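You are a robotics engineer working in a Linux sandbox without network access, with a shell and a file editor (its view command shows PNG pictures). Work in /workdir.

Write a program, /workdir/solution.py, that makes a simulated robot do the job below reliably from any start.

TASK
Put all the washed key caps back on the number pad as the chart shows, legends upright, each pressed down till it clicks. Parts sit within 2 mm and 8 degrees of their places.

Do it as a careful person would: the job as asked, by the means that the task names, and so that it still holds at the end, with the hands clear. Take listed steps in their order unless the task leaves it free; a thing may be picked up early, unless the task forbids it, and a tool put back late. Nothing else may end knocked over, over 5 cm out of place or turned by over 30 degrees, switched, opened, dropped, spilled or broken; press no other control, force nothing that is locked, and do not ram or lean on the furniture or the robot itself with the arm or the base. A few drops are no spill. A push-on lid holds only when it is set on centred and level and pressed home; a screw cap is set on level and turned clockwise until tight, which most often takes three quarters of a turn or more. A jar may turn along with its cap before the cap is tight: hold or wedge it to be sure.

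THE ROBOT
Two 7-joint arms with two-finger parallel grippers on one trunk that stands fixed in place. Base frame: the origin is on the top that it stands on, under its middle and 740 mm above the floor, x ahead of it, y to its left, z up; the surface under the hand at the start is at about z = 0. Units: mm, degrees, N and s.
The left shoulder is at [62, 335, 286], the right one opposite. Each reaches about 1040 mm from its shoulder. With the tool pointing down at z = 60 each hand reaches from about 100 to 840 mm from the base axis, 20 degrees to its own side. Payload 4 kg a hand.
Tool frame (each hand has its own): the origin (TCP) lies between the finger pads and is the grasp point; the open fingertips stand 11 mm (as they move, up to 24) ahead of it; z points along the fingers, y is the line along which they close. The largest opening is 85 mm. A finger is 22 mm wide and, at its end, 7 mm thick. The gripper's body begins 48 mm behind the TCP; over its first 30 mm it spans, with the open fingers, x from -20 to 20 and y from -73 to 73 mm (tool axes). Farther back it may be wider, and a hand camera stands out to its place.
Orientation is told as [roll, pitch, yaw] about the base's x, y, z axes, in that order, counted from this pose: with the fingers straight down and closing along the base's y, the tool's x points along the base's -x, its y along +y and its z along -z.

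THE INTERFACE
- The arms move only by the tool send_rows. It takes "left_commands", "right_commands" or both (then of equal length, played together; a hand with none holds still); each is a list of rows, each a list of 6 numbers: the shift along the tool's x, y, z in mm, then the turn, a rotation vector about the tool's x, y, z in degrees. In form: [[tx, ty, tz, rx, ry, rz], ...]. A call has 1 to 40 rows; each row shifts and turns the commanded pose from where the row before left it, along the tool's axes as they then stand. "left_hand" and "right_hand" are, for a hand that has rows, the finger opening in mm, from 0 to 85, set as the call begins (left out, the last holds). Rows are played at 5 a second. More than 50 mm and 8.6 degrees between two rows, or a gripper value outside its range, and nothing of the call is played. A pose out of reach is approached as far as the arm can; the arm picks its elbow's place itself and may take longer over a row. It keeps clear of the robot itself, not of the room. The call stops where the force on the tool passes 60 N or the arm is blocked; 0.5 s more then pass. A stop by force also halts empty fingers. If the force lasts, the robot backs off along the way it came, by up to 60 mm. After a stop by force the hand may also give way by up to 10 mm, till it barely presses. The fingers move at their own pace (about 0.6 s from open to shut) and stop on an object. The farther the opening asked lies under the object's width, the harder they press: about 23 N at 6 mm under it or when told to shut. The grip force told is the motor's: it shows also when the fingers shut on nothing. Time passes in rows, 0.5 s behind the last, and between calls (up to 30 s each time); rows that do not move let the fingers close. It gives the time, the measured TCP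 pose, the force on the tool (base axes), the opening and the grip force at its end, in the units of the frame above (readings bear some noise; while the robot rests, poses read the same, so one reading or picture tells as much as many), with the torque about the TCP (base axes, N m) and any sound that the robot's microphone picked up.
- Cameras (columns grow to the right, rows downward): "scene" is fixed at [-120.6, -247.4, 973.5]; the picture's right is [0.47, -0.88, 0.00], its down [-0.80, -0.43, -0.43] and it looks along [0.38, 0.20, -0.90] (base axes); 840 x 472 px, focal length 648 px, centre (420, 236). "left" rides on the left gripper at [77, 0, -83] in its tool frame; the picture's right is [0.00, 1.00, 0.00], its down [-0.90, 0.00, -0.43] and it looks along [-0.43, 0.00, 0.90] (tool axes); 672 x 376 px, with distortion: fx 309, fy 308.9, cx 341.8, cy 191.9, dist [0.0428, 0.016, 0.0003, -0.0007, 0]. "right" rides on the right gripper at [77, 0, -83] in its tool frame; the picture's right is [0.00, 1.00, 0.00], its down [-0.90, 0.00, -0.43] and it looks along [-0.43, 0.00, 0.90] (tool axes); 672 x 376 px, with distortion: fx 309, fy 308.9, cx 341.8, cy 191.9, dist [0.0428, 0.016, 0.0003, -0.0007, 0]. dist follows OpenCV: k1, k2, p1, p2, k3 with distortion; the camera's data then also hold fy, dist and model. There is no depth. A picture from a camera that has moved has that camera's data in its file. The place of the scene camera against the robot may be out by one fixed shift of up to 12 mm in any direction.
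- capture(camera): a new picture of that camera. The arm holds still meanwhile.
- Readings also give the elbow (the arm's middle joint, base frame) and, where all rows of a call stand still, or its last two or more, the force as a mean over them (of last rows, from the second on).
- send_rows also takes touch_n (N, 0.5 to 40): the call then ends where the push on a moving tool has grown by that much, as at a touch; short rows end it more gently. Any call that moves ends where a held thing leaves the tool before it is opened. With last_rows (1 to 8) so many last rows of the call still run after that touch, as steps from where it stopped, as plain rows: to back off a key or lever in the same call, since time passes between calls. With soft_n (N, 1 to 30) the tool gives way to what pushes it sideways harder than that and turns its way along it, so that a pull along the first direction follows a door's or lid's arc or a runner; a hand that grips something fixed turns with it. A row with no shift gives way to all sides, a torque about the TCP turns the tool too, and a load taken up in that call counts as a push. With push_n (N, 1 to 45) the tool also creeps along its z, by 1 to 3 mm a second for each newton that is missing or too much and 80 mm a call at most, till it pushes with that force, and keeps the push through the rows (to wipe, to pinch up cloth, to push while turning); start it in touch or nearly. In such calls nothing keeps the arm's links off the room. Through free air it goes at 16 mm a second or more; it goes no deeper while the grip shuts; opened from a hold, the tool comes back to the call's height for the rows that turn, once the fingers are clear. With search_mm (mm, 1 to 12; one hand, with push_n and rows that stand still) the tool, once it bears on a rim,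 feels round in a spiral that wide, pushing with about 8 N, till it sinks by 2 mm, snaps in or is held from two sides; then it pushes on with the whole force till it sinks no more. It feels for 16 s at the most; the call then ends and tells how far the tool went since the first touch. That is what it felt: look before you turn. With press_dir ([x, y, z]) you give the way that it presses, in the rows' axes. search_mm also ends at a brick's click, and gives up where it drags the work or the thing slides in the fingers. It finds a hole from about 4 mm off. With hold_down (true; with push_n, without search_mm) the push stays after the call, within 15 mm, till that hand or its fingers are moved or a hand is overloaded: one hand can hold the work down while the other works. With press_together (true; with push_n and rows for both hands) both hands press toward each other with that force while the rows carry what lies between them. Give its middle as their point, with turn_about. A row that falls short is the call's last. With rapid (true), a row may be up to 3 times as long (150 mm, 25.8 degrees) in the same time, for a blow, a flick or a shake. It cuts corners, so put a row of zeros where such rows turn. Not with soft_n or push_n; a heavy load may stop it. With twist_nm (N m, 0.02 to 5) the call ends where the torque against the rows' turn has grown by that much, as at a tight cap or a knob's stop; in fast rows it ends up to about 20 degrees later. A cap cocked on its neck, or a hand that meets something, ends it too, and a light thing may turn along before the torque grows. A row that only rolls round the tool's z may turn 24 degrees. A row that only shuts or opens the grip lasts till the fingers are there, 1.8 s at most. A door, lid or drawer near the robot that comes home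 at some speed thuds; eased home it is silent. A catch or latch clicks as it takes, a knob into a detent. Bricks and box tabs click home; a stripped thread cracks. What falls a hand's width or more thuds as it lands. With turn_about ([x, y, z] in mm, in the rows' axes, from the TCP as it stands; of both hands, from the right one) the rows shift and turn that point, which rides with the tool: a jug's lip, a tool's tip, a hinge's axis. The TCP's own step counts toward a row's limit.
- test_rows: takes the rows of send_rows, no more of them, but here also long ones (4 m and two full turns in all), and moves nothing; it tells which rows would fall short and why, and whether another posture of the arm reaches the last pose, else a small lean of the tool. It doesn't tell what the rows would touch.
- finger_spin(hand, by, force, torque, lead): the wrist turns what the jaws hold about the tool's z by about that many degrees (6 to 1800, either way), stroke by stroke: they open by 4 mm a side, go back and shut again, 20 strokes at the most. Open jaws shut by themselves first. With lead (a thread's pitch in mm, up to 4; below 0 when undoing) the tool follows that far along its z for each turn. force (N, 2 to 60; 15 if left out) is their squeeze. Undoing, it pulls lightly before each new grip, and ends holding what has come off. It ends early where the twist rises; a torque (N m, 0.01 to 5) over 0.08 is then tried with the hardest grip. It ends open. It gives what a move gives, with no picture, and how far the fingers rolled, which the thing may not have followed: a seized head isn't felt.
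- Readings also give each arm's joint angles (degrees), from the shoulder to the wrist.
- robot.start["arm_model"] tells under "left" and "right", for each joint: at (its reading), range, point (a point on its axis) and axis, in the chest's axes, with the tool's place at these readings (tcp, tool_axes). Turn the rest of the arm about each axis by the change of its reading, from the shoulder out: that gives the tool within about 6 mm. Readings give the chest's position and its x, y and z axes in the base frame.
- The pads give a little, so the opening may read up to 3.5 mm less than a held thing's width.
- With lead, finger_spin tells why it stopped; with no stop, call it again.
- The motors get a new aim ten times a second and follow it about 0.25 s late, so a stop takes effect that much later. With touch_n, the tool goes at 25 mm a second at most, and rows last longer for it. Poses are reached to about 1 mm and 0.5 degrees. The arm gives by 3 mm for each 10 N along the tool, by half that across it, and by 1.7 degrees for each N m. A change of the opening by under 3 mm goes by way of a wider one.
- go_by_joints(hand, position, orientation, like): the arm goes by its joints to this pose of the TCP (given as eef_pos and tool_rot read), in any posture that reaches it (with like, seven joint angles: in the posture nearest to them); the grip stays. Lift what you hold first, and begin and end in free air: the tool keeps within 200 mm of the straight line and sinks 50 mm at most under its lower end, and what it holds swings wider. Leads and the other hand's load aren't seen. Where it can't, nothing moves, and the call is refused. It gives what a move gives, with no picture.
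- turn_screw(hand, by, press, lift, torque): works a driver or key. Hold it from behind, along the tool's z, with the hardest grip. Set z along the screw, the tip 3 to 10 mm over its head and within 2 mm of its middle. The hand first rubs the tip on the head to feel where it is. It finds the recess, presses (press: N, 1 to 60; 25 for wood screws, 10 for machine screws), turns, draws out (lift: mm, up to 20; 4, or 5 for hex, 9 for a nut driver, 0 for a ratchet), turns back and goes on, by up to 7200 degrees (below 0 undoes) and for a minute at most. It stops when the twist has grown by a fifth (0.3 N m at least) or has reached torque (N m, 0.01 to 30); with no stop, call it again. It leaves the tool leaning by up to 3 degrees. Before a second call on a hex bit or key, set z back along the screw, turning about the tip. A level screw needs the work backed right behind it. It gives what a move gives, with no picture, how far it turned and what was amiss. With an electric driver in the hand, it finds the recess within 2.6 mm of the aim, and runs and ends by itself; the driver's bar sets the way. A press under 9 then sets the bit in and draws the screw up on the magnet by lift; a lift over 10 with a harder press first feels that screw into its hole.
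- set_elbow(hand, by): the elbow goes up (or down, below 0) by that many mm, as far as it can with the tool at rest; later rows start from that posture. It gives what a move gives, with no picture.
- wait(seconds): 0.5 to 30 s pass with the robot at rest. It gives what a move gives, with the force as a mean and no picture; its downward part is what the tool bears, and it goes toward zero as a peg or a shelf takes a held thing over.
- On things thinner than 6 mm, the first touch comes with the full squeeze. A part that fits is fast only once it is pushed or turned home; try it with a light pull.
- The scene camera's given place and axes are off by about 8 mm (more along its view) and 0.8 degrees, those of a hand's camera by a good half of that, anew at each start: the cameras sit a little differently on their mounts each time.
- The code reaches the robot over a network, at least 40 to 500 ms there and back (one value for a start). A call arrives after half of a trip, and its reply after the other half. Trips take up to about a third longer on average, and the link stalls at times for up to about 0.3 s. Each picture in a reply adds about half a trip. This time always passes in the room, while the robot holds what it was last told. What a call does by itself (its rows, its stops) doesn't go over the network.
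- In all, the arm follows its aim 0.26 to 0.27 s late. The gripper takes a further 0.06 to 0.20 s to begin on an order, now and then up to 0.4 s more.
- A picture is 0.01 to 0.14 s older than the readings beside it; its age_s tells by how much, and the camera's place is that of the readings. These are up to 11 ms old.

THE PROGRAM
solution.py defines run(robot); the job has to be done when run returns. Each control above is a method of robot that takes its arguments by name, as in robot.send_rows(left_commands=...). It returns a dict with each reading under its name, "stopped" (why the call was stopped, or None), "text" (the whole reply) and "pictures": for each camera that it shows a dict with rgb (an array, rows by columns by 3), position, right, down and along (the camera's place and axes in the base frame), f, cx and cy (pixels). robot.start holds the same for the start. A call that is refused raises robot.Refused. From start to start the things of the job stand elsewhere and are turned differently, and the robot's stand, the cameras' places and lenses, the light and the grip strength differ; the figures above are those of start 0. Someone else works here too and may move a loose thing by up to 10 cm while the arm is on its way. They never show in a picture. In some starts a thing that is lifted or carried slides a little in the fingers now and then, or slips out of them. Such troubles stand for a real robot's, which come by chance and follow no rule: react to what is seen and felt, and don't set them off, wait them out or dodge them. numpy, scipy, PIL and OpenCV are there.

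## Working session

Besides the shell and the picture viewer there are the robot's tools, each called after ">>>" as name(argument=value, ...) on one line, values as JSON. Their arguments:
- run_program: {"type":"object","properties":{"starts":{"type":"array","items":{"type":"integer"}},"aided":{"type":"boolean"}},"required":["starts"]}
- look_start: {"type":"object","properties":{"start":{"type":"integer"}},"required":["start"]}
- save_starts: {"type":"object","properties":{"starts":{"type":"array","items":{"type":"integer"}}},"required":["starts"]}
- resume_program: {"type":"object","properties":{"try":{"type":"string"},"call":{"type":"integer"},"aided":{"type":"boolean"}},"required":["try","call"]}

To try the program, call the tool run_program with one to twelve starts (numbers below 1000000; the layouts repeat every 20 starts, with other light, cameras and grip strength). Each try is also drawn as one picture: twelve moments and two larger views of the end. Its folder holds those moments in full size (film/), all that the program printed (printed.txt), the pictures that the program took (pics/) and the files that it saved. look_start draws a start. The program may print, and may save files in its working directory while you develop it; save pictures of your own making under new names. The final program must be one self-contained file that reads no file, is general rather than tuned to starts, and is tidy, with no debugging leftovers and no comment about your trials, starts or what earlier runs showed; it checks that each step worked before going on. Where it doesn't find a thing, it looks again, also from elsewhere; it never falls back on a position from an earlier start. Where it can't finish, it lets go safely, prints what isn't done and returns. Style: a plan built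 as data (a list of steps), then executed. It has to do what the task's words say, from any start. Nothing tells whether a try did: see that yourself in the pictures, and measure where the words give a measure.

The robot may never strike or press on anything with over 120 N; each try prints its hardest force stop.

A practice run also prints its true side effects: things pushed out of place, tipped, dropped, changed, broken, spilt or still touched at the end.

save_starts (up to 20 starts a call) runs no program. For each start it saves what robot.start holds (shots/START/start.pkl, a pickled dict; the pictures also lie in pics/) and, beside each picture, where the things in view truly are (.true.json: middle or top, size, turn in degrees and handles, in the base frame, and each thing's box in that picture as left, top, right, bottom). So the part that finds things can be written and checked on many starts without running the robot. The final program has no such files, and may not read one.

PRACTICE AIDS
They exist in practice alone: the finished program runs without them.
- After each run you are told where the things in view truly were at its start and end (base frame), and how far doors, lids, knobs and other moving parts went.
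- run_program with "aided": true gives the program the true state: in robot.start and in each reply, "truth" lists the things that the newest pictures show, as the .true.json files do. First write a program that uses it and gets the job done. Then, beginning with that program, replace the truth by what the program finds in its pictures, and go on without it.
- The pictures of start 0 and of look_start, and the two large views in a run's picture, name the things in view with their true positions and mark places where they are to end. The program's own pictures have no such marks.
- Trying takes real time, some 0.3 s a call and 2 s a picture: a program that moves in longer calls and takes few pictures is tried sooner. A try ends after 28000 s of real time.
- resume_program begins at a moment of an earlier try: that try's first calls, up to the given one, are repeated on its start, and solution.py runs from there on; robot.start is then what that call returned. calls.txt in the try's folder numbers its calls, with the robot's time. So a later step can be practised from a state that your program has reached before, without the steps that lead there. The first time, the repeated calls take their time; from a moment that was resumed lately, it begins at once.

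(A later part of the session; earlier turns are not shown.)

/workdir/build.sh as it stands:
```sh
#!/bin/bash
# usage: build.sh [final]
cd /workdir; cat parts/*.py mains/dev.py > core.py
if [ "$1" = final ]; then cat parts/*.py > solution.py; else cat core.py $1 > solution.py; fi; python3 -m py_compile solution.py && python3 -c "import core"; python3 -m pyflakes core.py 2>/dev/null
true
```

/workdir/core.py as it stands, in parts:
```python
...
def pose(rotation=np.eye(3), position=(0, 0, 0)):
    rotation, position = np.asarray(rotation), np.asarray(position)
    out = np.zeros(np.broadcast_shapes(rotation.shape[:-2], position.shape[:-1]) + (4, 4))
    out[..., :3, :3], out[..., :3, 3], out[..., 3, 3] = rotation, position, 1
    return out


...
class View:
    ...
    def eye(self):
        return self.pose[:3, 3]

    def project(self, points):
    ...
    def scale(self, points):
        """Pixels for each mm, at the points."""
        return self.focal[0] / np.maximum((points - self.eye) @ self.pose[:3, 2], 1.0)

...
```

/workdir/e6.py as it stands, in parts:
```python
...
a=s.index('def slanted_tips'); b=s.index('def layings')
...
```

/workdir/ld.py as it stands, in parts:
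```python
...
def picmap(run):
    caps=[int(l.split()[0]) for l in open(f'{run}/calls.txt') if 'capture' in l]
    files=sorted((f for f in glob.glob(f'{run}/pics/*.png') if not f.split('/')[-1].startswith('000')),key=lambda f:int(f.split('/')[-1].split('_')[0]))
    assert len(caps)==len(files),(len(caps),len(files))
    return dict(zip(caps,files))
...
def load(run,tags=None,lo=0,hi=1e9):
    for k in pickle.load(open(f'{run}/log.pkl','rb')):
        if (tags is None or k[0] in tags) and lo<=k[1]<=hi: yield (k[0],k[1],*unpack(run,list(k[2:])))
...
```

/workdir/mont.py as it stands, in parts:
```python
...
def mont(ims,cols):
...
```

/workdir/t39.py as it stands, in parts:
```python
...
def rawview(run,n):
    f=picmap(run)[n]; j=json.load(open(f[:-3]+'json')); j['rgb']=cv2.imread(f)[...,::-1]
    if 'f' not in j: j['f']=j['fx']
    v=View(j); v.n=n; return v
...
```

```bash
cd /workdir && cat parts/40_cap.py
```

```text
# ---------------------------------------------------------------- the caps

CAP_TOP = 9.0
SKIRT = -1.0        # the height of the body's lower face in the cap's frame
SKIRT_HALF, TOP_HALF, STEM_HALF = 9.0, 7.8, 3.5
ROUNDING = 0.2      # edges show this far inside their faces' planes
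LEGEND_SCALE = 3
FREE_SPREAD = (3, 3, 3, 15, 15, 15)     # how far a fit may shift and turn a cap that leans on something


class Solid:
    """A block with a rectangular top and bottom."""

    def __init__(self, low_half, high_half, low, high):
        signs = np.array([(1, -1), (1, 1), (-1, 1), (-1, -1)])
        self.corners = np.vstack([np.column_stack([signs * low_half, [low] * 4]),
                                  np.column_stack([signs * high_half, [high] * 4])])
        self.faces = np.array([[i, (i + 1) % 4, (i + 1) % 4 + 4, i + 4] for i in range(4)]
                              + [[4, 5, 6, 7], [3, 2, 1, 0]])
        a, b, c, _ = self.corners[self.faces.T]
        self.normals = unit(np.cross(b - a, c - b))
        self.offsets = np.sum(self.normals * a, 1)

    def distance(self, points):
        return (points @ self.normals.T - self.offsets).max(-1)

    def hides(self, points, eyes):
        """For each eye and point, whether the block lies between them."""
        start = points @ self.normals.T - self.offsets + 2 * ROUNDING
        rate = (eyes[..., None, :] - points) @ self.normals.T
        at = -start / np.where(np.abs(rate) < 1e-9, 1e-9, rate)
        return np.where(rate < 0, at, 0).max(-1) < np.where(rate < 0, 1, at).min(-1)

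    def edges(self, spacing, faces):
        """Points along the edges of some faces, with each edge's direction and both its normals."""
        for i, j in itertools.combinations(range(6), 2):
            ends = np.intersect1d(self.faces[i], self.faces[j])
            if len(ends) == 2 and i in faces and j in faces:
                a, b = self.corners[ends]
                length = np.linalg.norm(b - a)
                count = round((length - 2) / spacing)
                for step in 1 + (np.arange(count) + 0.5) * (length - 2) / count:
                    yield a + step * unit(b - a), unit(b - a), self.normals[i], self.normals[j]


class Shape:
    """A cap's body and stem."""

    def __init__(self, name, extra):
        self.name = name
        self.half, self.top_half = SKIRT_HALF + np.array(extra), TOP_HALF + np.array(extra)
        self.body = Solid(self.half, self.top_half, SKIRT, CAP_TOP)
        self.stem = Solid([STEM_HALF] * 2, [STEM_HALF] * 2, -CAP_TOP, SKIRT)
        self.corners = np.vstack([self.body.corners, self.stem.corners[:4]])
        edges = [*self.body.edges(2.2, range(6)), *self.stem.edges(2.2, (0, 1, 2, 3, 5))]
        self.points, self.along, self.left, self.right = map(np.array, zip(*edges))
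        self.points -= ROUNDING * (self.left + self.right)
        self.symmetry = 2 if any(extra) else 4
        x, y = (np.arange(-n, n + 1) / LEGEND_SCALE for n in np.floor((self.top_half - 0.6) * LEGEND_SCALE))
        self.face = np.stack([*np.meshgrid(x, -y), np.full((len(y), len(x)), CAP_TOP)], -1)

    def visible(self, eyes):
        """Which edge points show from eyes in the cap's frame."""
        sight = unit(eyes[..., None, :] - self.points)
        facing = np.maximum(np.sum(sight * self.left, -1), np.sum(sight * self.right, -1)) > 0.12
        return facing & ~self.body.hides(self.points, eyes) & ~self.stem.hides(self.points, eyes)

    @cached_property
    def rests(self):
        """The turns in which it can lie on a level surface, all but for their yaw.

        It stands on its stem, lies on its top, and for each side leans on the skirt or lies on that side.
        """
        on_side = 90 + np.degrees(np.arctan2(SKIRT_HALF - TOP_HALF, CAP_TOP - SKIRT))
        out = [np.eye(3), turn(X, 180)]
        for axis, half in zip((Y, X, -Y, -X), np.tile(self.half, 2)):
            on_skirt = np.degrees(np.arctan2(SKIRT + CAP_TOP - 0.4, half - STEM_HALF + 0.3))
            out += [turn(axis, on_skirt), turn(axis, on_side)]
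        return np.array(out)

    def resting_turns(self, step=6):
        """Its resting turns at every yaw that makes a difference."""
        return np.concatenate([turn(Z, np.arange(0, 360 / (self.symmetry if i < 2 else 1), step)) @ rest
                               for i, rest in enumerate(self.rests[:2 + 8 // self.symmetry])])

    def any_turns(self, step=15):
        """All its turns that look different, about so many degrees apart."""
        out = []
        for tilt in range(0, 181, step):
            count = max(round(360 / self.symmetry / step * np.sin(np.radians(tilt))), 1)
            for spin in np.arange(count) * 360 / self.symmetry / count:
                out.append(turn(Z, np.arange(0, 360, step)) @ turn(X, tilt) @ turn(Z, spin))
        return np.concatenate(out)

    def height(self, rotations):
        """How high its middle lies over the surface that it rests on."""
        return -(rotations[..., 2, :] @ self.corners.T).min(-1)


SHAPES = {name: Shape(name, extra) for name, extra in
          (("square", (0, 0)), ("wide", (PITCH / 2, 0)), ("tall", (0, PITCH / 2)))}


@dataclass(eq=False)
class Cap:
    """A cap as it was seen. Its name, and with it the way its legend points, may be unknown."""
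    shape: Shape
    pose: np.ndarray
    name: str = None
    match: float = 0.0      # how well the legend matches
    share: float = 0.0      # how much of its edges the pictures bear out
    stem: float = 0.0       # the same for the stem alone
    score: float = 0.0      # all the evidence, to compare guesses

    @property
    def centre(self):
        return self.pose[:3, 3]

    @property
    def facing(self):
        """The direction from which its legend shows best, unless that lies below."""
        return self.pose[:3, 2] if tilt_of(self.pose) < 120 else None

    @property
    def likely(self):
        return self.share > 0.3 if self.name else self.score > 6 and self.share > 0.5

    @property
    def sure(self):
        """Other things have a cap's outline too; only its legend or its stem tells it from them."""
        return self.likely and (self.name is not None or self.stem > 0.31)

    def corners(self, grown=1.0):
        return apply(self.pose, self.shape.corners * grown)

    def box(self):
        return Box(self.pose, np.array([*self.shape.half, CAP_TOP]))

    def moved(self, by):
        return replace(self, pose=by @ self.pose)


def edge_pixels(view, shape, placed):
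    """For poses of a cap: its edge points' pixels, direction numbers and lengths as seen."""
    points = apply(placed, shape.points)
    pixels = view.project(points)
    step = view.project(apply(placed, shape.points + shape.along)) - pixels
    direction = np.rint(np.arctan2(step[..., 0], -step[..., 1]) / np.pi * DIRECTIONS).astype(int) % DIRECTIONS
    shows = shape.visible(apply(inverse(placed), view.eye[None])[..., 0, :]) & view.clear(pixels)
    return pixels, direction, shows * np.minimum(np.linalg.norm(step, axis=-1) / view.scale(points), 1)


def search_cap(views, shape, rotations, places, resting=True):
    """For each turn, its best score and pose; resting places lie under the cap, others in its middle."""
    lifts = np.outer(shape.height(rotations) * resting, Z)
    middle = places.mean(0) + lifts
    total = np.zeros((len(rotations), len(places)), np.float32)
    for view in views:
        pixels, direction, length = edge_pixels(view, shape, pose(rotations, middle))
        shifts = view.project(places + lifts.mean(0)) - view.project(middle.mean(0))
        reach = int(np.abs(shifts).max()) + 2
        if reach > 150 or not length.any():
            continue
        low = np.floor(pixels[length > 0].min(0)).astype(int) - reach
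        size = (np.ceil(pixels[length > 0].max(0)).astype(int) + reach + 4 - low) // 2 * 2
        cut = np.float32([[1, 0, -low[0]], [0, 1, -low[1]]])
        maps = np.array([cv2.GaussianBlur(np.float32(cv2.warpAffine(plane, cut, size)) / 255 - 0.2, None,
                                          0.55 * view.scale(middle[0])) for plane in view.edges])
        halves = np.array([[maps[:, i::2, j::2] for j in (0, 1)] for i in (0, 1)])
        windows = np.lib.stride_tricks.sliding_window_view(halves, (reach + 1,) * 2, (3, 4))
        corner, odd = np.divmod(np.rint(pixels).astype(int) - low - reach, 2)
        for i, shown in enumerate(length > 0):
            stack = windows[(*odd[i, shown].T[::-1], direction[i, shown], *corner[i, shown].T[::-1])]
            scores = np.tensordot(np.float32(length[i, shown]), stack, 1)
            total[i] += pixel_values(scores, (shifts[None] + reach) / 2)[0]
    return total.max(1) / len(views), pose(rotations, places[total.argmax(1)] + lifts)


def edge_marks(view, shape, placed, reach):
    """Measures a cap's edges within reach (mm) of where the pose puts them."""
    shows = shape.visible(apply(inverse(placed), view.eye[None])[0])
    reach = np.clip(round(reach * view.scale(placed[:3, 3]) * 4) / 4, 1.25, 10)
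    outward, along = (part @ placed[:3, :3].T for part in (shape.left + shape.right, shape.along))
    pixels, normals, steps, fall = edge_profiles(view, view.rgb, apply(placed, shape.points), outward, along, reach)
    change = np.sqrt(np.mean(fall ** 2, -1)) / (pixel_values(view.gray, pixels[:, None]) + 25)
    offset, strength = peak_offsets(steps, change * np.exp(-0.3 * (steps / reach) ** 2))
    weights = shows * view.clear(pixels) * strength / (strength + 0.04)
    return Marks(view, shape.points, pixels + offset[:, None] * normals, normals, weights)


# ---------------------------------------------------------------- the legends

@cache
def legends():
    """For each cap, where its top is lighter (above 0) or darker than its ground."""
    ink = np.frombuffer(zlib.decompress(base64.b64decode(LEGEND_INK)), np.uint8).astype(np.float32) / 7
    out = {}
    for name, key in KEYS.items():
        rows, columns, _ = SHAPES[key.shape].face.shape
        out[name] = ink[:rows * columns].reshape(rows, columns) * (1 if key.colour == "blue" else -1)
        ink = ink[rows * columns:]
    return out


def strokes(image):
    """What is left of a picture of a cap's top when broad shadows are taken out."""
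    return image - cv2.GaussianBlur(image, None, 1.3 * LEGEND_SCALE, borderType=cv2.BORDER_REFLECT)


def top_face(view, shape, placed):
    """A cap's top as the picture shows it, its blur along x and y, and how squarely it is seen."""
    points = apply(placed, shape.face.reshape(-1, 3)).reshape(shape.face.shape)
    pixels = view.project(points)
    stretch = np.array([np.linalg.norm(np.diff(pixels, axis=k), axis=-1).mean() for k in (1, 0)])
    blur = np.sqrt(np.clip((0.75 / (stretch + 1e-6)) ** 2 - 1.1, 0.1, 50))
    facing = unit(view.eye - points.mean((0, 1))) @ placed[:3, 2]
    return pixel_values(view.gray, pixels), blur, max(facing - 0.3, 0) * (view.clear(pixels).mean() > 0.85)


def legend_matches(views, cap, options):
    """How well the cap's top matches each legend and quarter turn; also how well it shows."""
    total, shown = np.zeros(len(options)), 0.0
    for view in views:
        face, blur, weight = top_face(view, cap.shape, cap.pose)
        if weight > 0:
            shown += weight
            face = np.pad(strokes(np.log(np.maximum(face[2:-2, 2:-2], 0) + 10)), 4)
            for i, (name, quarter) in enumerate(options):
                ink = cv2.GaussianBlur(np.rot90(legends()[name], quarter).copy(), None, blur[0], sigmaY=blur[1])
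                ink = np.pad(strokes(ink[2:-2, 2:-2]), 2)
                total[i] += weight * cv2.matchTemplate(face, ink, cv2.TM_CCOEFF_NORMED).max()
    return total / max(shown, 1e-6), shown


def read_legend(views, cap):
    """The cap with its name and its true turn, if its legend is plain; also how well its top shows."""
    options = [(name, quarter) for name in KEYS for quarter in range(4)
               if np.rot90(legends()[name], quarter).shape == cap.shape.face.shape[:2]]
    matches, shown = legend_matches(views, cap, options)
    second, match = np.sort(matches)[-2:]
    if match < 0.7 or match - second < 0.25 * (1 - match) + 0.01 or shown < 0.15:
        return replace(cap, name=None, match=match), shown
    name, quarter = options[matches.argmax()]
    return Cap(SHAPES[KEYS[name].shape], cap.pose @ pose(turn(Z, 90 * quarter)), name, match), shown


def legend_marks(view, name, placed):
    """Measures where the strokes of a legend lie, from the shades along them."""
    shape = SHAPES[KEYS[name].shape]
    _, blur, weight = top_face(view, shape, placed)
    ink = cv2.GaussianBlur(legends()[name], None, blur[0], sigmaY=blur[1])
    near = cv2.dilate(np.abs(ink), np.ones((3, 3))) > 0.15
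    near[[0, 1, -2, -1]] = near[:, [0, 1, -2, -1]] = False
    local, ink = shape.face[near], ink[near]
    pixels = view.project(apply(placed, local))
    shade, *around = pixel_values(view.gray, pixels + np.array([(0, 0), *np.eye(2), *-np.eye(2)])[:, None] / 2)
    slope = np.subtract(around[:2], around[2:]).T
    light = np.column_stack([np.ones(len(ink)), local[:, :2], local[:, :2] ** 2])
    terms = np.hstack([light, ink[:, None] * light[:, :3]])
    expected, blank = (part @ np.linalg.lstsq(part, shade, rcond=None)[0] for part in (terms, light))
    size = np.linalg.norm(slope, axis=1) + 1e-3
    offset = np.clip((expected - shade) / size, -2, 2)
    likeness = np.std(expected - blank) / (np.std(shade - blank) + 1e-3)
    weights = 30 * weight * (likeness > 0.5) * view.clear(pixels) * size ** 2 / np.sum(size ** 2)
    return Marks(view, local, pixels + offset[:, None] * unit(slope), unit(slope), weights)


def fit_cap(views, cap, spread, axes=np.eye(3)):
    """Fits the cap's pose to its edges and its legend, and weighs the evidence for it."""
    def measure(placed, reach):
        marks = [edge_marks(view, cap.shape, placed, reach) for view in views]
        return marks + [legend_marks(view, cap.name, placed) for view in views if cap.name]

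    start = cap.pose
    placed = align(measure, start, near_pose(start, spread, axes), (1.5, 1.0, 0.6, 0.4))
    cap, shown = read_legend(views, replace(cap, pose=placed))
    if cap.name:
        prior = near_pose(start @ inverse(placed) @ cap.pose, spread, axes)
        cap.pose = align(measure, cap.pose, prior, (0.6, 0.4))
    found, whole = np.zeros((2, len(cap.shape.points)))
    for view in views:
        pixels, direction, length = edge_pixels(view, cap.shape, cap.pose)
        column, row = np.rint(pixels.T * (length > 0)).astype(int)
        found += length * view.edges[direction, row, column] / 255
        whole += length
    stem = cap.shape.points[:, 2] < SKIRT - 0.5
    cap.share, cap.stem = found.sum() / (whole.sum() + 1e-3), found[stem].sum() / (whole[stem].sum() + 6)
    cap.score = np.sum(found - 0.3 * whole) / len(views) + 30 * (cap.match - 0.65) * min(2 * shown / len(views), 1)
    return cap


def distinct(shape, scores, poses, count):
    """The best few poses that differ clearly from each other."""
    chosen = []
    for placed in poses[np.argsort(-scores)[:150]]:
        corners = apply(placed, shape.corners)
        if all(np.linalg.norm(corners[:, None] - other, axis=-1).min(1).max() > 4 for _, other in chosen):
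            chosen.append((placed, corners))
    return [placed for placed, _ in chosen[:count]]


def cap_guesses(views, place, shapes, surfaces):
    """Caps that may explain the pictures, resting near the place on surfaces at the given heights."""
    found = []
    for shape in shapes:
        span = np.arange(-13.0, 14) if shape.name == "square" else np.arange(-20.0, 21)
        places = grid(span + place[0], span + place[1], surfaces)
        scores, poses = search_cap(views, shape, shape.resting_turns(), places)
        for placed in distinct(shape, scores, poses, 3):
            found.append(fit_cap(views, Cap(shape, placed), (3, 3, 2, 3, 3, 10)))
    return found


def leaning_guesses(views, place, shapes):
    """Caps that may explain the pictures, near the place and at any slant."""
    found, span = [], np.arange(-12, 12.1, 1.5)
    for shape in shapes:
        places = grid(span, span, span[3:-3]) + place
        scores, poses = search_cap(views, shape, shape.any_turns(), places, resting=False)
        for placed in distinct(shape, scores, poses, 8):
            found.append(fit_cap(views, Cap(shape, placed), FREE_SPREAD))
    return found


def settled(cap, surfaces):
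    """The cap exactly at rest on one of the surfaces, if that is about how it was seen."""
    ups = cap.shape.rests[:, 2] @ cap.pose[:3, :3].T
    up = ups[ups[:, 2].argmax()]
    level = replace(cap, pose=turned_towards(cap.pose, up, Z, cap.centre))
    gaps = np.subtract(surfaces, level.corners()[:, 2].min())
    gap = gaps[np.abs(gaps).argmin()]
    return level.moved(pose(position=gap * Z)) if angle_between(up, Z) < 3 and abs(gap) < 1.8 else cap


def find_again(view, cap, approach):
    """The cap where one more picture shows it, if it still lies about as it did.

    One picture tells little about its distance, so it is kept at its depth along the fingers' approach.
    """
    span = np.arange(-6, 6.1, 0.5)
    rotations = turn(Z, np.arange(-12, 13, 3)) @ cap.pose[:3, :3]
    scores, poses = search_cap([view], cap.shape, rotations, grid(span, span, (0,)) + cap.centre, resting=False)
    fits = [fit_cap([view], replace(cap, pose=placed), (3, 3, 0.15, 0.5, 0.5, 5))
            for placed in (cap.pose, poses[scores.argmax()])]
    seen = same_cap(max(fits, key=lambda fit: fit.score), cap)
    sight = unit(seen.centre - view.eye)
    return seen.moved(pose(position=sight * ((cap.centre - seen.centre) @ approach) / (sight @ approach)))


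def find_in_hand(view, tool, cap):
    """A held cap where its own hand's camera shows it. It may have slid or turned between the fingers.

    One picture tells little about its distance, so it is kept near its depth in the fingers.
    """
    axes = tool[:3, :3]
    firm = fit_cap([view], cap, (1.5, 0.5, 0.35, 0.7, 2, 1), axes)
    places = cap.centre + np.outer(np.arange(-9, 9.1, 0.5), axes[:, 0])
    rotations = turn(axes[:, 1], np.arange(-32, 33, 4)) @ cap.pose[:3, :3]
    scores, poses = search_cap([view], cap.shape, rotations, places, resting=False)
    slid = [fit_cap([view], replace(cap, pose=placed), (3, 0.5, 0.35, 0.7, 6, 1), axes)
            for placed in [cap.pose, *distinct(cap.shape, scores, poses, 2)]]
    return same_cap(max([firm, *slid], key=lambda fit: fit.score + 2 * (fit is firm)), cap)


def same_cap(seen, known):
    """The cap as it is seen now, provided that it is the known one."""
    if seen.name and known.name and (seen.name != known.name or turn_between(seen.pose, known.pose) > 45):
        raise Trouble(f"the cap taken for {known.name} now reads {seen.name}")
    if seen.share < (0.3 if seen.name else 0.45):
        raise Trouble("the cap isn't where it was")
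    if seen.name and not known.name:
        quarters = seen.pose @ pose(turn(Z, np.arange(0, 360, 90)))
        return replace(known, pose=quarters[turn_between(known.pose, quarters).argmin()])
    return replace(known, pose=seen.pose)
```

```bash
cd /workdir && head -5 runs/031_start479/calls.txt | cut -c1-300; ls runs/031_start479/pics | wc -l; ls runs/031_start434/pics | wc -l; cat runs/031_start479/pics/$(ls runs/031_start479/pics | grep right.json | head -3 | tail -1); cat t39.py; cat mains/dev.py | head -120
```

```text
1 1.2 s send_rows
2 2.0 s send_rows
3 2.9 s set_elbow
4 17.6 s go_by_joints
5 22.7 s go_by_joints
1418
1864
{"position": [236.8, -136.9, 198.1], "right": [0.3438, 0.939, -0.0026], "down": [0.8477, -0.3092, 0.4311], "along": [0.404, -0.1504, -0.9023], "f": 309.0, "cx": 341.8, "cy": 191.9, "fy": 308.9, "dist": [0.0428, 0.016, 0.0003, -0.0007, 0], "model": "radial", "age_s": 0.031}import json,glob,numpy as np,sys
from ld import *
def rawview(run,n):
    f=picmap(run)[n]; j=json.load(open(f[:-3]+'json')); j['rgb']=cv2.imread(f)[...,::-1]
    if 'f' not in j: j['f']=j['fx']
    v=View(j); v.n=n; return v
if __name__=='__main__':
    run=sys.argv[1]; ims=[]
    for n in map(int,sys.argv[2:]):
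        v=rawview(run,n); im=np.uint8(v.rgb[40:340,190:490,::-1]).copy(); cv2.putText(im,str(n),(4,20),0,0.7,(0,0,255),2); ims.append(im)
    cv2.imwrite('v/a.png',mont(ims,6))

import pickle, time, traceback, builtins, functools
np.set_printoptions(suppress=True,linewidth=250,precision=2)
KEPT=[]; _LOG=[]; _S={}
def log(*a):
    if not _LOG: _LOG.append(open('log.txt','w')); _LOG.append(time.time())
    builtins.print(f'[{time.time()-_LOG[1]:.0f}]',*a,file=_LOG[0],flush=True)
def pack(x):
    if isinstance(x,View): return ('view',{k:v for k,v in x.__dict__.items() if k in('given','pose','focal','centre','lens','glow','n','side')},cv2.imencode('.png',x.covered)[1])
    if isinstance(x,Cap): return ('cap',x.shape.name,x.pose,x.name,x.match,x.share,x.stem,x.score)
    if isinstance(x,Pad): return ('pad',x.pose.copy(),list(x.seated))
    if isinstance(x,(list,tuple)): return [pack(y) for y in x]
    return x
def keep(tag,*things): KEPT.append((tag,_S['spy'].n,*pack(things)))
def dump(): pickle.dump(KEPT,open('log.pkl','wb'))
class Spy:
    def __init__(s,robot): s._r=robot; s.start=robot.start; s.Refused=robot.Refused; s.n=0; s.seen=set()
    def __getattr__(s,name):
        f=getattr(s._r,name)
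        def call(**k):
            t=time.time()
            try: r=f(**k)
            except s.Refused as e: log('  REFUSED',name,e); raise
            s.n+=1; s.last=r
            if (name,tuple(sorted(r))) not in s.seen: s.seen.add((name,tuple(sorted(r)))); log('  keys',name,[x for x in r if not x.startswith(('left_','right_'))])
            if name!='capture':
                h=k.get('hand') or ('left' if 'left_commands' in k else 'right'); rows=k.get(h+'_commands')
                o=' '.join(f'{a[-4:]}={b:.3g}' for a,b in k.items() if a not in('hand','left_commands','right_commands','position','orientation','like'))
                txt=[l[:160] for l in r['text'].split('\n') if l and not any(l.startswith(x) for x in('left_','right_','chest','clock','left joints allow','right joints allow','stopped in row'))]
                dj=f" dj {np.abs(np.array(r[h+'_joint angles'])-k['like']).max():.0f}" if 'like' in k else ''
                st=r['stopped'] or ''; st='TOUCH' if 'changed by as much' in st else st[:200]
                log(f"  #{s.n} {name[:4]} {h[0]} {len(rows) if rows else ''} {o} t={r['clock']} {time.time()-t:.1f}s",np.array(r[h+'_eef_pos']),np.array(r[h+'_tool_rot']),'F',np.array(r[h+'_wrist_force']),'gap',r[h+'_finger_gap'],st,dj,'|'.join(txt)[:400])
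            return r
        return call
def cs(c): return f"{c.name} {c.shape.name} {c.centre.round(1)} tilt {tilt_of(c.pose):.1f} m {c.match:.2f} sh {c.share:.2f} st {c.stem:.2f} sc {c.score:.1f}"
def watch(owner,name,after=None,before=None):
    f=owner[name] if isinstance(owner,dict) else getattr(owner,name)
    @functools.wraps(f)
    def g(*a,**k):
        t=time.process_time(); b=before(*a,**k) if before else None
        r=f(*a,**k); _S['cpu']=time.process_time()-t; _S['b']=b
        if after: after(r,*a,**k)
        return r
    owner.__setitem__(name,g) if isinstance(owner,dict) else setattr(owner,name,g)
def delta(a,b,axes=np.eye(3)): return (untwist(pose(a[:3,:3]@b[:3,:3].T,a[:3,3]-b[:3,3]))@np.kron(np.eye(2),axes)).round(1)
def instrument():
    G=globals()
    def pr(*a):
        import sys
        if sys.exc_info()[0] not in (None,Trouble): log(traceback.format_exc())
        log('PRINT',*a); dump() if 'is on' in a[0] else builtins.print(*a)
    G['print']=pr
    watch(Arm,'look',lambda v,arm:v.__dict__.update(n=_S['spy'].n,side=arm.side))
    for n in 'draw_back find_pad feel_level calibrate survey examine pick lay insert press check_pad go_on reach_seat set_down put_back withdraw'.split():
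        watch(Job,n,before=lambda j,*a,n=n:log('STEP',n,f'#{_S["spy"].n}',*[(x.place.round(),x.cap and x.cap.name) if isinstance(x,Errand) else getattr(x,'side',x) for x in a]) if not(n=='examine' and (a[0] not in j.errands or not j.pad.free)) else None)
    watch(Arm,'set_level',lambda r,arm,e:log(' level',arm.side,round(e,2)))
    watch(G,'calibrate_camera',lambda r,v,p:(log(' cal',len(v),untwist(r[0]),untwist(r[1]),round(r[2],2)),keep('cal',v,r[0])))
    watch(Pad,'spot',lambda r,p,v,rad:log(' spot',rad,round(r[0],2),untwist(r[1]).round(1),f"{_S['cpu']:.1f}s") if rad!=35 or not _S.get('c') else None)
    def tr(r,p,vs):
        c=p.check(vs); log(' track',r,delta(p.pose,_S['b']),f'{sum(c.values())}/{len(c)}',[n for n in c if not c[n]],f"{_S['cpu']:.1f}s"); keep('track',vs,p,r)
    watch(Pad,'track',tr,lambda p,vs:p.pose.copy())
    watch(Job,'overview',lambda r,j:keep('survey',r,j.pad))
    watch(Job,'survey',lambda r,j:(log(' survey',len(j.mats),len(j.spots),[(*e.place[:2].astype(int).tolist(),round(float(standing_free(j.room.floor,e.place)),2)) for e in j.errands],f"{_S['cpu']:.1f}s"),keep('floor',np.packbits(j.room.floor),[e.place for e in j.errands],j.spots)))
    watch(Job,'identify',lambda r,j,e:(log(' identify',len(r[1]),cs(r[0]),f"{_S['cpu']:.1f}s"),keep('identify',r[1],r[0],e.place,j.pad)))
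    watch(Job,'choose_grip',lambda g,j,e:g and log(' grip',g.arm.side,'straight' if g.straight else 'SLANT','lean',round(lean_of(e.cap.pose@g.hold)),'hold',g.hold[:3,3].round(1),'open',g.opening,'hover',g.hover,'cost',round(g.cost,1),'neighbours',[c.name for c in e.neighbours],f"{_S['cpu']:.1f}s"))
    watch(G,'find_again',lambda r,v,c,a:log(' again',delta(r.pose,c.pose)),lambda v,c,a:keep('again',v,c))
    watch(G,'find_in_hand',lambda r,v,t,c:(log(' inhand',delta(r.pose,c.pose,t[:3,:3]),'held',(inverse(t)@r.pose)[:3,3].round(1),f"{_S['cpu']:.1f}s"),keep('held',r)),lambda v,t,c:keep('inhand',v,t,c))
    watch(G,'same_cap',before=lambda s,k:log('  seen',cs(s)))
    watch(Arm,'lower',lambda r,arm,tool,*a,**k:log(' lower',round(r,2),'miss',(arm.tool[:2,3]-tool[:2,3]).round(2)))
_run=run
def run(robot):
    _S['spy']=Spy(robot); instrument()
    try: _run(_S['spy'])
    except Exception: log(traceback.format_exc()); builtins.print(traceback.format_exc()[-600:])
    log('END cpu',round(time.process_time())); dump()
```

```bash
cd /workdir && cat ld.py && cat > t47.py <<'E'
# pictures that show a place from close: t47.py RUN x y [maxdist]
import sys,json,glob
from t39 import *
run=sys.argv[1]; P=np.array([float(sys.argv[2]),float(sys.argv[3]),9]); far=float(sys.argv[4]) if len(sys.argv)>4 else 260
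lo,hi=(map(int,sys.argv[5:7]) if len(sys.argv)>5 else (0,99999))
ims=[];out=[]
for n,f in sorted(picmap(run).items()):
    j=json.load(open(f[:-3]+'json'))
    d=np.linalg.norm(np.array(j['position'])-P)
    if d>far or not lo<=n<=hi: continue
    v=rawview(run,n); px=v.project(P)
    if not(250<px[0]<430 and 60<px[1]<330): continue
    out.append((n,f.split('_')[-1][0],int(d),*np.array(j['position']).astype(int).tolist()))
    if len(ims)<32:
        s=v.scale(P); M=np.float32([[3/s,0,110-px[0]*3/s],[0,3/s,110-px[1]*3/s]])
        im=cv2.warpAffine(np.uint8(v.rgb[...,::-1]),M,(220,220),flags=cv2.INTER_CUBIC); cv2.putText(im,str(n),(4,20),0,0.6,(0,0,255),2); ims.append(im)
print(len(out),out[:40])
cv2.imwrite('v/a.png',mont(ims,8))
E
./build.sh >/dev/null; ./build.sh final; python3 t47.py runs/031_start434 339 -402 && cp v/a.png v/b.png && python3 t47.py runs/031_start479 104 -311
```

```text
import pickle,numpy as np,cv2,glob,time,sys
from core import *
from mont import mont
def mkview(d):
    v=View.__new__(View); v.__dict__.update({k:x for k,x in d.items() if k!='png'}); v.rgb=cv2.imdecode(d['png'],-1).astype(np.float32); v.gray=v.rgb.mean(2); v.covered=np.zeros(v.gray.shape,np.uint8); v.glow=0.
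    return v.behind(apply(v.tool,finger_hulls(v.gap)))
def load_old(run,tags=None):
    return [(k[0],[mkview(d) for d in k[1]],*k[2:]) for k in pickle.load(open(f'{run}/log.pkl','rb')) if tags is None or k[0] in tags]
import functools
@functools.cache
def picmap(run):
    caps=[int(l.split()[0]) for l in open(f'{run}/calls.txt') if 'capture' in l]
    files=sorted((f for f in glob.glob(f'{run}/pics/*.png') if not f.split('/')[-1].startswith('000')),key=lambda f:int(f.split('/')[-1].split('_')[0]))
    assert len(caps)==len(files),(len(caps),len(files))
    return dict(zip(caps,files))
def unpack(run,x):
    if isinstance(x,tuple) and isinstance(x[0],str):
        if x[0]=='view':
            v=View.__new__(View); v.__dict__.update(x[1]); v.rgb=cv2.imread(picmap(run)[v.n])[...,::-1].astype(np.float32); v.gray=v.rgb.mean(2); v.covered=cv2.imdecode(x[2],-1); return v
        if x[0]=='cap': return Cap(SHAPES[x[1]],*x[2:]) if len(x)==8 else Cap(SHAPES[x[1]],*x[2:6],0,x[6])
        if x[0]=='pad': return Pad(*x[1:])
    return [unpack(run,y) for y in x] if isinstance(x,list) else x
def load(run,tags=None,lo=0,hi=1e9):
    for k in pickle.load(open(f'{run}/log.pkl','rb')):
        if (tags is None or k[0] in tags) and lo<=k[1]<=hi: yield (k[0],k[1],*unpack(run,list(k[2:])))
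def crop(v,p,r=40,z=3):
    u=v.project(np.array(p,float)); im=cv2.getRectSubPix(v.rgb,(2*r,2*r),(float(round(u[0])-0.5),float(round(u[1])-0.5)))
    return np.clip(cv2.resize(im,None,fx=z,fy=z,interpolation=cv2.INTER_CUBIC),0,255).astype(np.uint8)[:,:,::-1].copy(), np.round(u)-r
RUNS=['runs/007_start22','runs/007_start29','runs/008_start24','runs/008_start26','runs/008_start27','runs/008_start33','runs/008_start36']
def draw(v,cap,r=36,z=4,at=None,label=''):
    shape,cap=cap.shape,cap.pose
    im,o=crop(v,cap[:3,3] if at is None else at,r,z)
    sh=shape.visible(apply(inverse(cap),v.eye[None])[0])
    px=v.project(apply(cap,shape.points[sh]))
    for p,c in zip(px,v.clear(px)): cv2.circle(im,tuple(np.round(((p-o)+0.5)*z-0.5).astype(int)),1,(0,0,255) if c else (255,0,0),-1)
    cv2.putText(im,label,(2,12),0,0.45,(0,255,255),1)
    return im
NAMES=dict(lock='Num Lock',slash='/',star='*',back='Back',seven='7',eight='8',nine='9',minus='-',four='4',five='5',six='6',plus='+',one='1',two='2',three='3',enter='Enter',zero='0',point='Del')
def name_of(t): return NAMES.get(t['name'].split()[0])
class Fake:
    Refused=Exception
    def __init__(s,n): s.start=pickle.load(open(f'shots/{n}/start.pkl','rb'))
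def fake_job(n):
    job=Job(Fake(n))
    for arm in job.arms:
        arm.aim=tool_down([320,arm.outward*600,330],arm.outward*90); j,m=arm.kinematics.solve(arm.aim[None]); assert m[0]>5,m
        arm.reading=dict(arm.reading); arm.reading[arm.side+'_elbow']=arm.kinematics.place(j)[1][0]; arm.reading[arm.side+'_joint angles']=j[0]; arm.note_spine(); arm.calibrated=True
    job.active=job.arms[1]
    return job
125 [(483, 'r', 169, 286, -451, 162), (485, 'r', 182, 337, -256, 119), (583, 'r', 160, 314, -441, 162), (586, 'r', 192, 399, -296, 157), (591, 'r', 175, 345, -487, 162), (596, 'r', 155, 322, -471, 146), (599, 'r', 153, 367, -304, 124), (601, 'r', 193, 480, -322, 114), (604, 'r', 245, 455, -519, 191), (692, 'r', 170, 296, -460, 162), (695, 'r', 176, 338, -264, 119), (698, 'r', 221, 453, -379, 197), (900, 'r', 163, 314, -477, 152), (903, 'r', 152, 360, -310, 128), (934, 'r', 172, 282, -457, 162), (937, 'r', 177, 334, -262, 119), (940, 'r', 219, 449, -376, 197), (1120, 'r', 159, 327, -471, 151), (1123, 'r', 158, 364, -337, 151), (1125, 'r', 201, 502, -362, 118), (1128, 'r', 154, 313, -278, 97), (1133, 'r', 176, 343, -488, 162), (1138, 'r', 155, 340, -472, 147), (1141, 'r', 154, 358, -335, 146), (1144, 'r', 193, 496, -362, 114), (1146, 'r', 191, 340, -242, 114), (1151, 'r', 175, 343, -487, 161), (1156, 'r', 155, 340, -473, 147), (1159, 'r', 153, 358, -336, 147), (1162, 'r', 192, 495, -362, 114), (1164, 'r', 191, 340, -241, 114), (1169, 'r', 175, 344, -487, 162), (1174, 'r', 155, 339, -473, 146), (1177, 'r', 154, 358, -336, 147), (1180, 'r', 193, 496, -361, 114), (1182, 'r', 191, 340, -241, 114), (1187, 'r', 175, 343, -486, 162), (1192, 'r', 155, 339, -473, 147), (1195, 'r', 154, 358, -336, 147), (1198, 'r', 192, 495, -362, 114)]
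44 [(269, 'r', 242, 132, -95, 117), (376, 'r', 204, 224, -186, 117), (378, 'r', 222, 300, -300, 114), (381, 'r', 184, 127, -152, 99), (390, 'r', 219, 147, -120, 110), (464, 'r', 233, 287, -212, 114), (466, 'r', 217, 285, -367, 114), (468, 'r', 228, 198, -488, 117), (675, 'r', 243, 295, -379, 143), (677, 'r', 236, 296, -276, 143), (679, 'r', 235, 203, -141, 138), (681, 'r', 235, 223, -196, 177), (766, 'r', 200, 247, -218, 114), (768, 'r', 253, 113, -96, 143), (770, 'r', 238, 296, -364, 139), (772, 'r', 236, 222, -196, 177), (774, 'r', 195, 208, -184, 114), (776, 'r', 231, 289, -344, 144), (778, 'r', 236, 269, -314, 177), (780, 'r', 236, 205, -141, 138), (976, 'r', 244, 297, -376, 143), (978, 'r', 233, 248, -185, 143), (980, 'r', 235, 204, -141, 138), (982, 'r', 235, 269, -314, 177), (993, 'r', 197, 208, -180, 113), (995, 'r', 231, 289, -340, 144), (997, 'r', 258, 100, -90, 143), (999, 'r', 193, 233, -212, 114), (1231, 'r', 202, 265, -372, 114), (1233, 'r', 236, 258, -192, 143), (1235, 'r', 235, 223, -196, 177), (1237, 'r', 237, 295, -365, 138), (1451, 'r', 246, 238, -153, 143), (1453, 'r', 230, 287, -346, 143), (1455, 'r', 236, 223, -196, 177), (1457, 'r', 237, 295, -365, 138), (1789, 'r', 248, 299, -383, 144), (1791, 'r', 231, 249, -190, 143), (1793, 'r', 235, 204, -141, 138), (1795, 'r', 236, 270, -313, 177)]
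```

View /workdir/v/b.png

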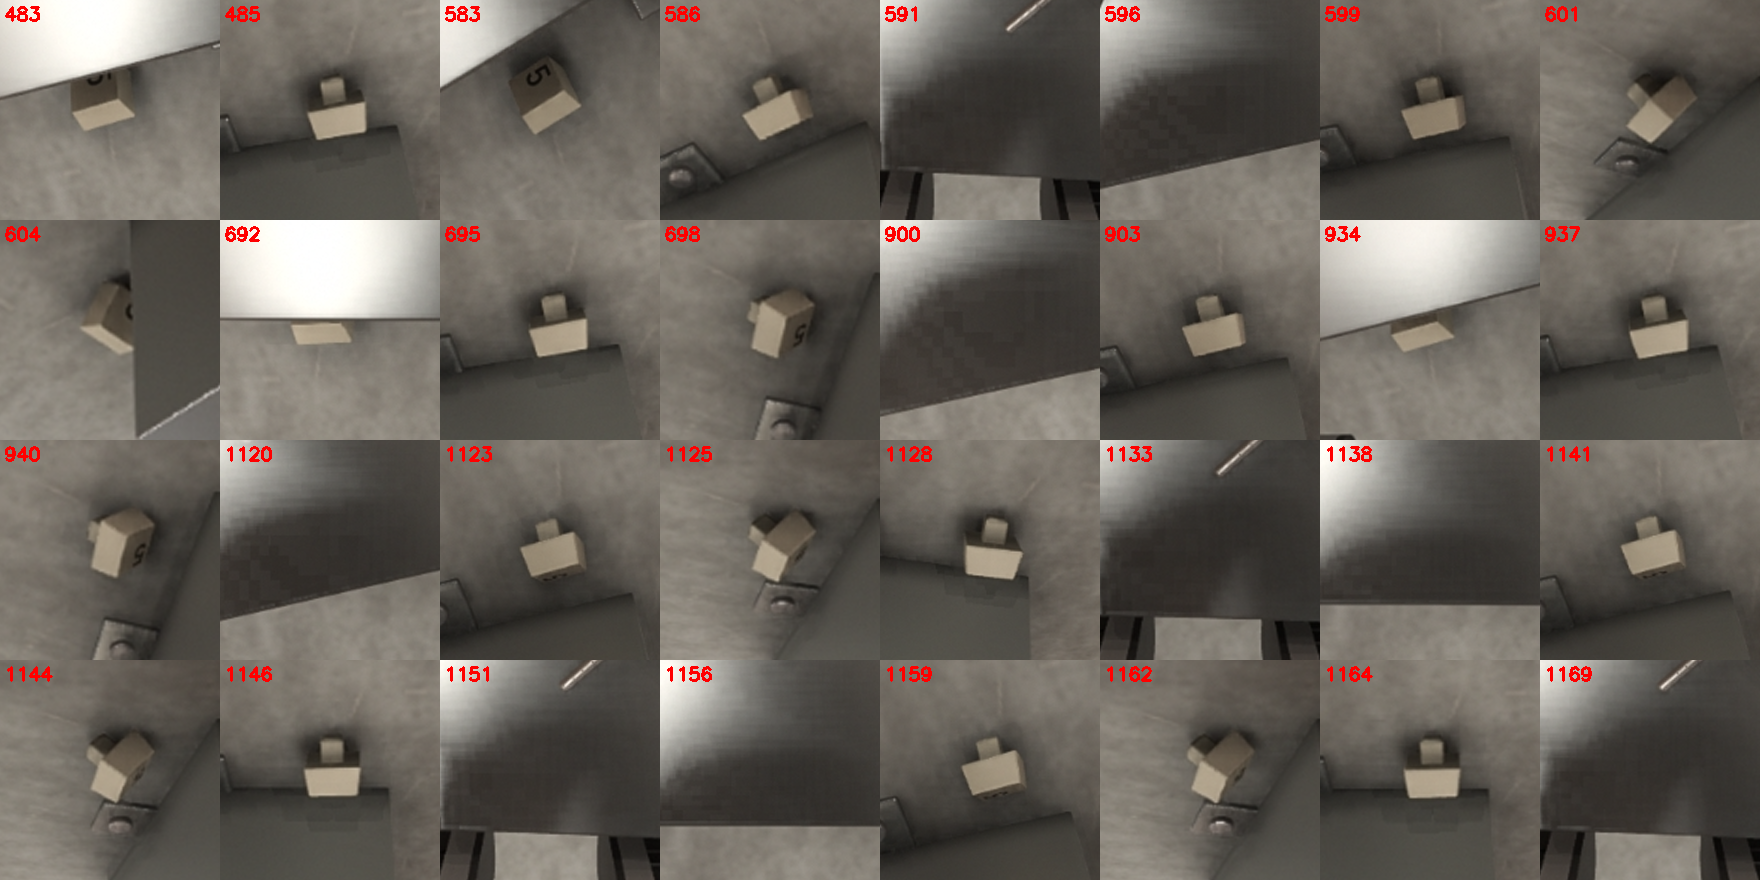

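View /workdir/v/a.png

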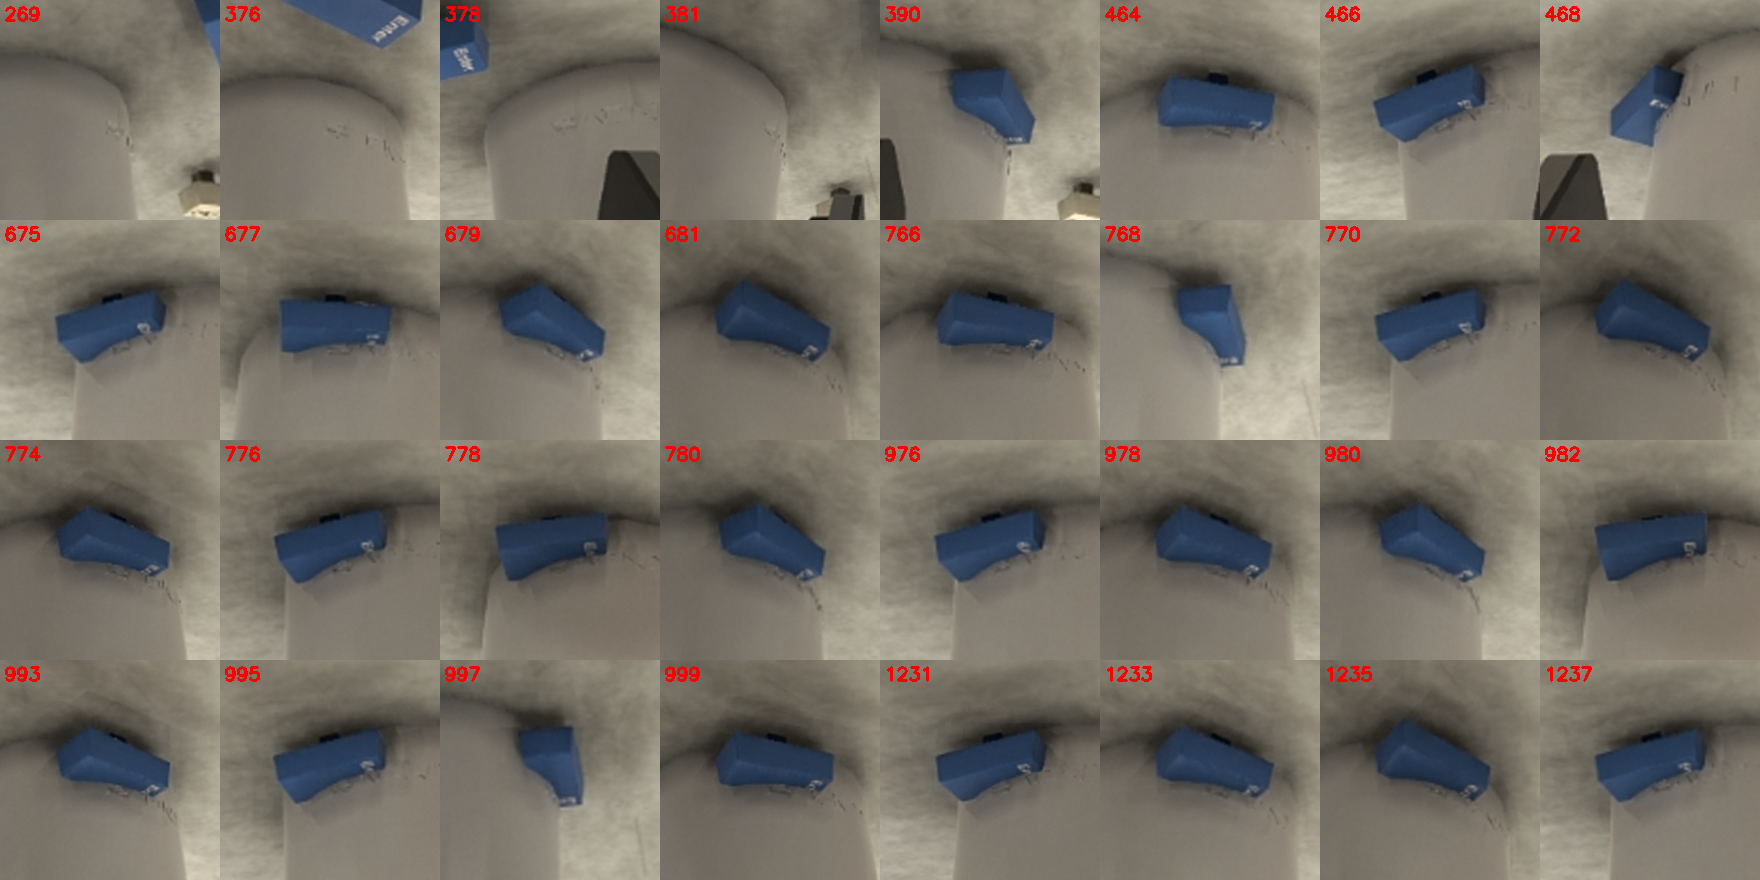

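```bash
cd /workdir && sed -n 370,392p runs/031_start479/calls.txt | tr '\n' ';'; python3 - <<'E'
from t39 import *
run='runs/031_start479'
ns=[n for n in sorted(picmap(run)) if 374<=n<=394]
print(ns)
ims=[]
for n in ns[:6]:
    v=rawview(run,n); im=np.uint8(v.rgb[...,::-1]).copy(); cv2.putText(im,str(n),(4,20),0,0.7,(0,0,255),2); ims.append(im)
    print(n,v.eye.round(),v.pose[:3,2].round(2))
cv2.imwrite('v/a.png',mont(ims,3))
E
```

```text
370 962.9 s send_rows;371 965.9 s send_rows;372 966.9 s send_rows;373 971.5 s go_by_joints;374 973.6 s go_by_joints;375 981.2 s go_by_joints;376 981.3 s capture;377 983.8 s go_by_joints;378 983.9 s capture;379 990.9 s send_rows;380 994.9 s go_by_joints;381 995.0 s capture;382 998.9 s send_rows;383 1000.5 s send_rows;384 1002.1 s send_rows;385 1003.2 s send_rows;386 1006.1 s go_by_joints;387 1008.2 s send_rows;388 1008.3 s capture;389 1010.9 s go_by_joints;390 1011.0 s capture;391 1016.0 s go_by_joints;392 1017.2 s go_by_joints;[376, 378, 381, 388, 390, 393]
376 [ 225. -186.  118.] [-0.58 -0.58 -0.57]
378 [ 300. -300.  114.] [-0.8   0.21 -0.57]
381 [ 127. -153.  100.] [ 0.13 -0.88 -0.46]
388 [ 248. -219.  215.] [-0.56 -0.32 -0.76]
390 [ 148. -121.  110.] [ 0.   -0.82 -0.57]
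393 [ 411. -307.  154.] [-0.3   0.31 -0.9 ]
```

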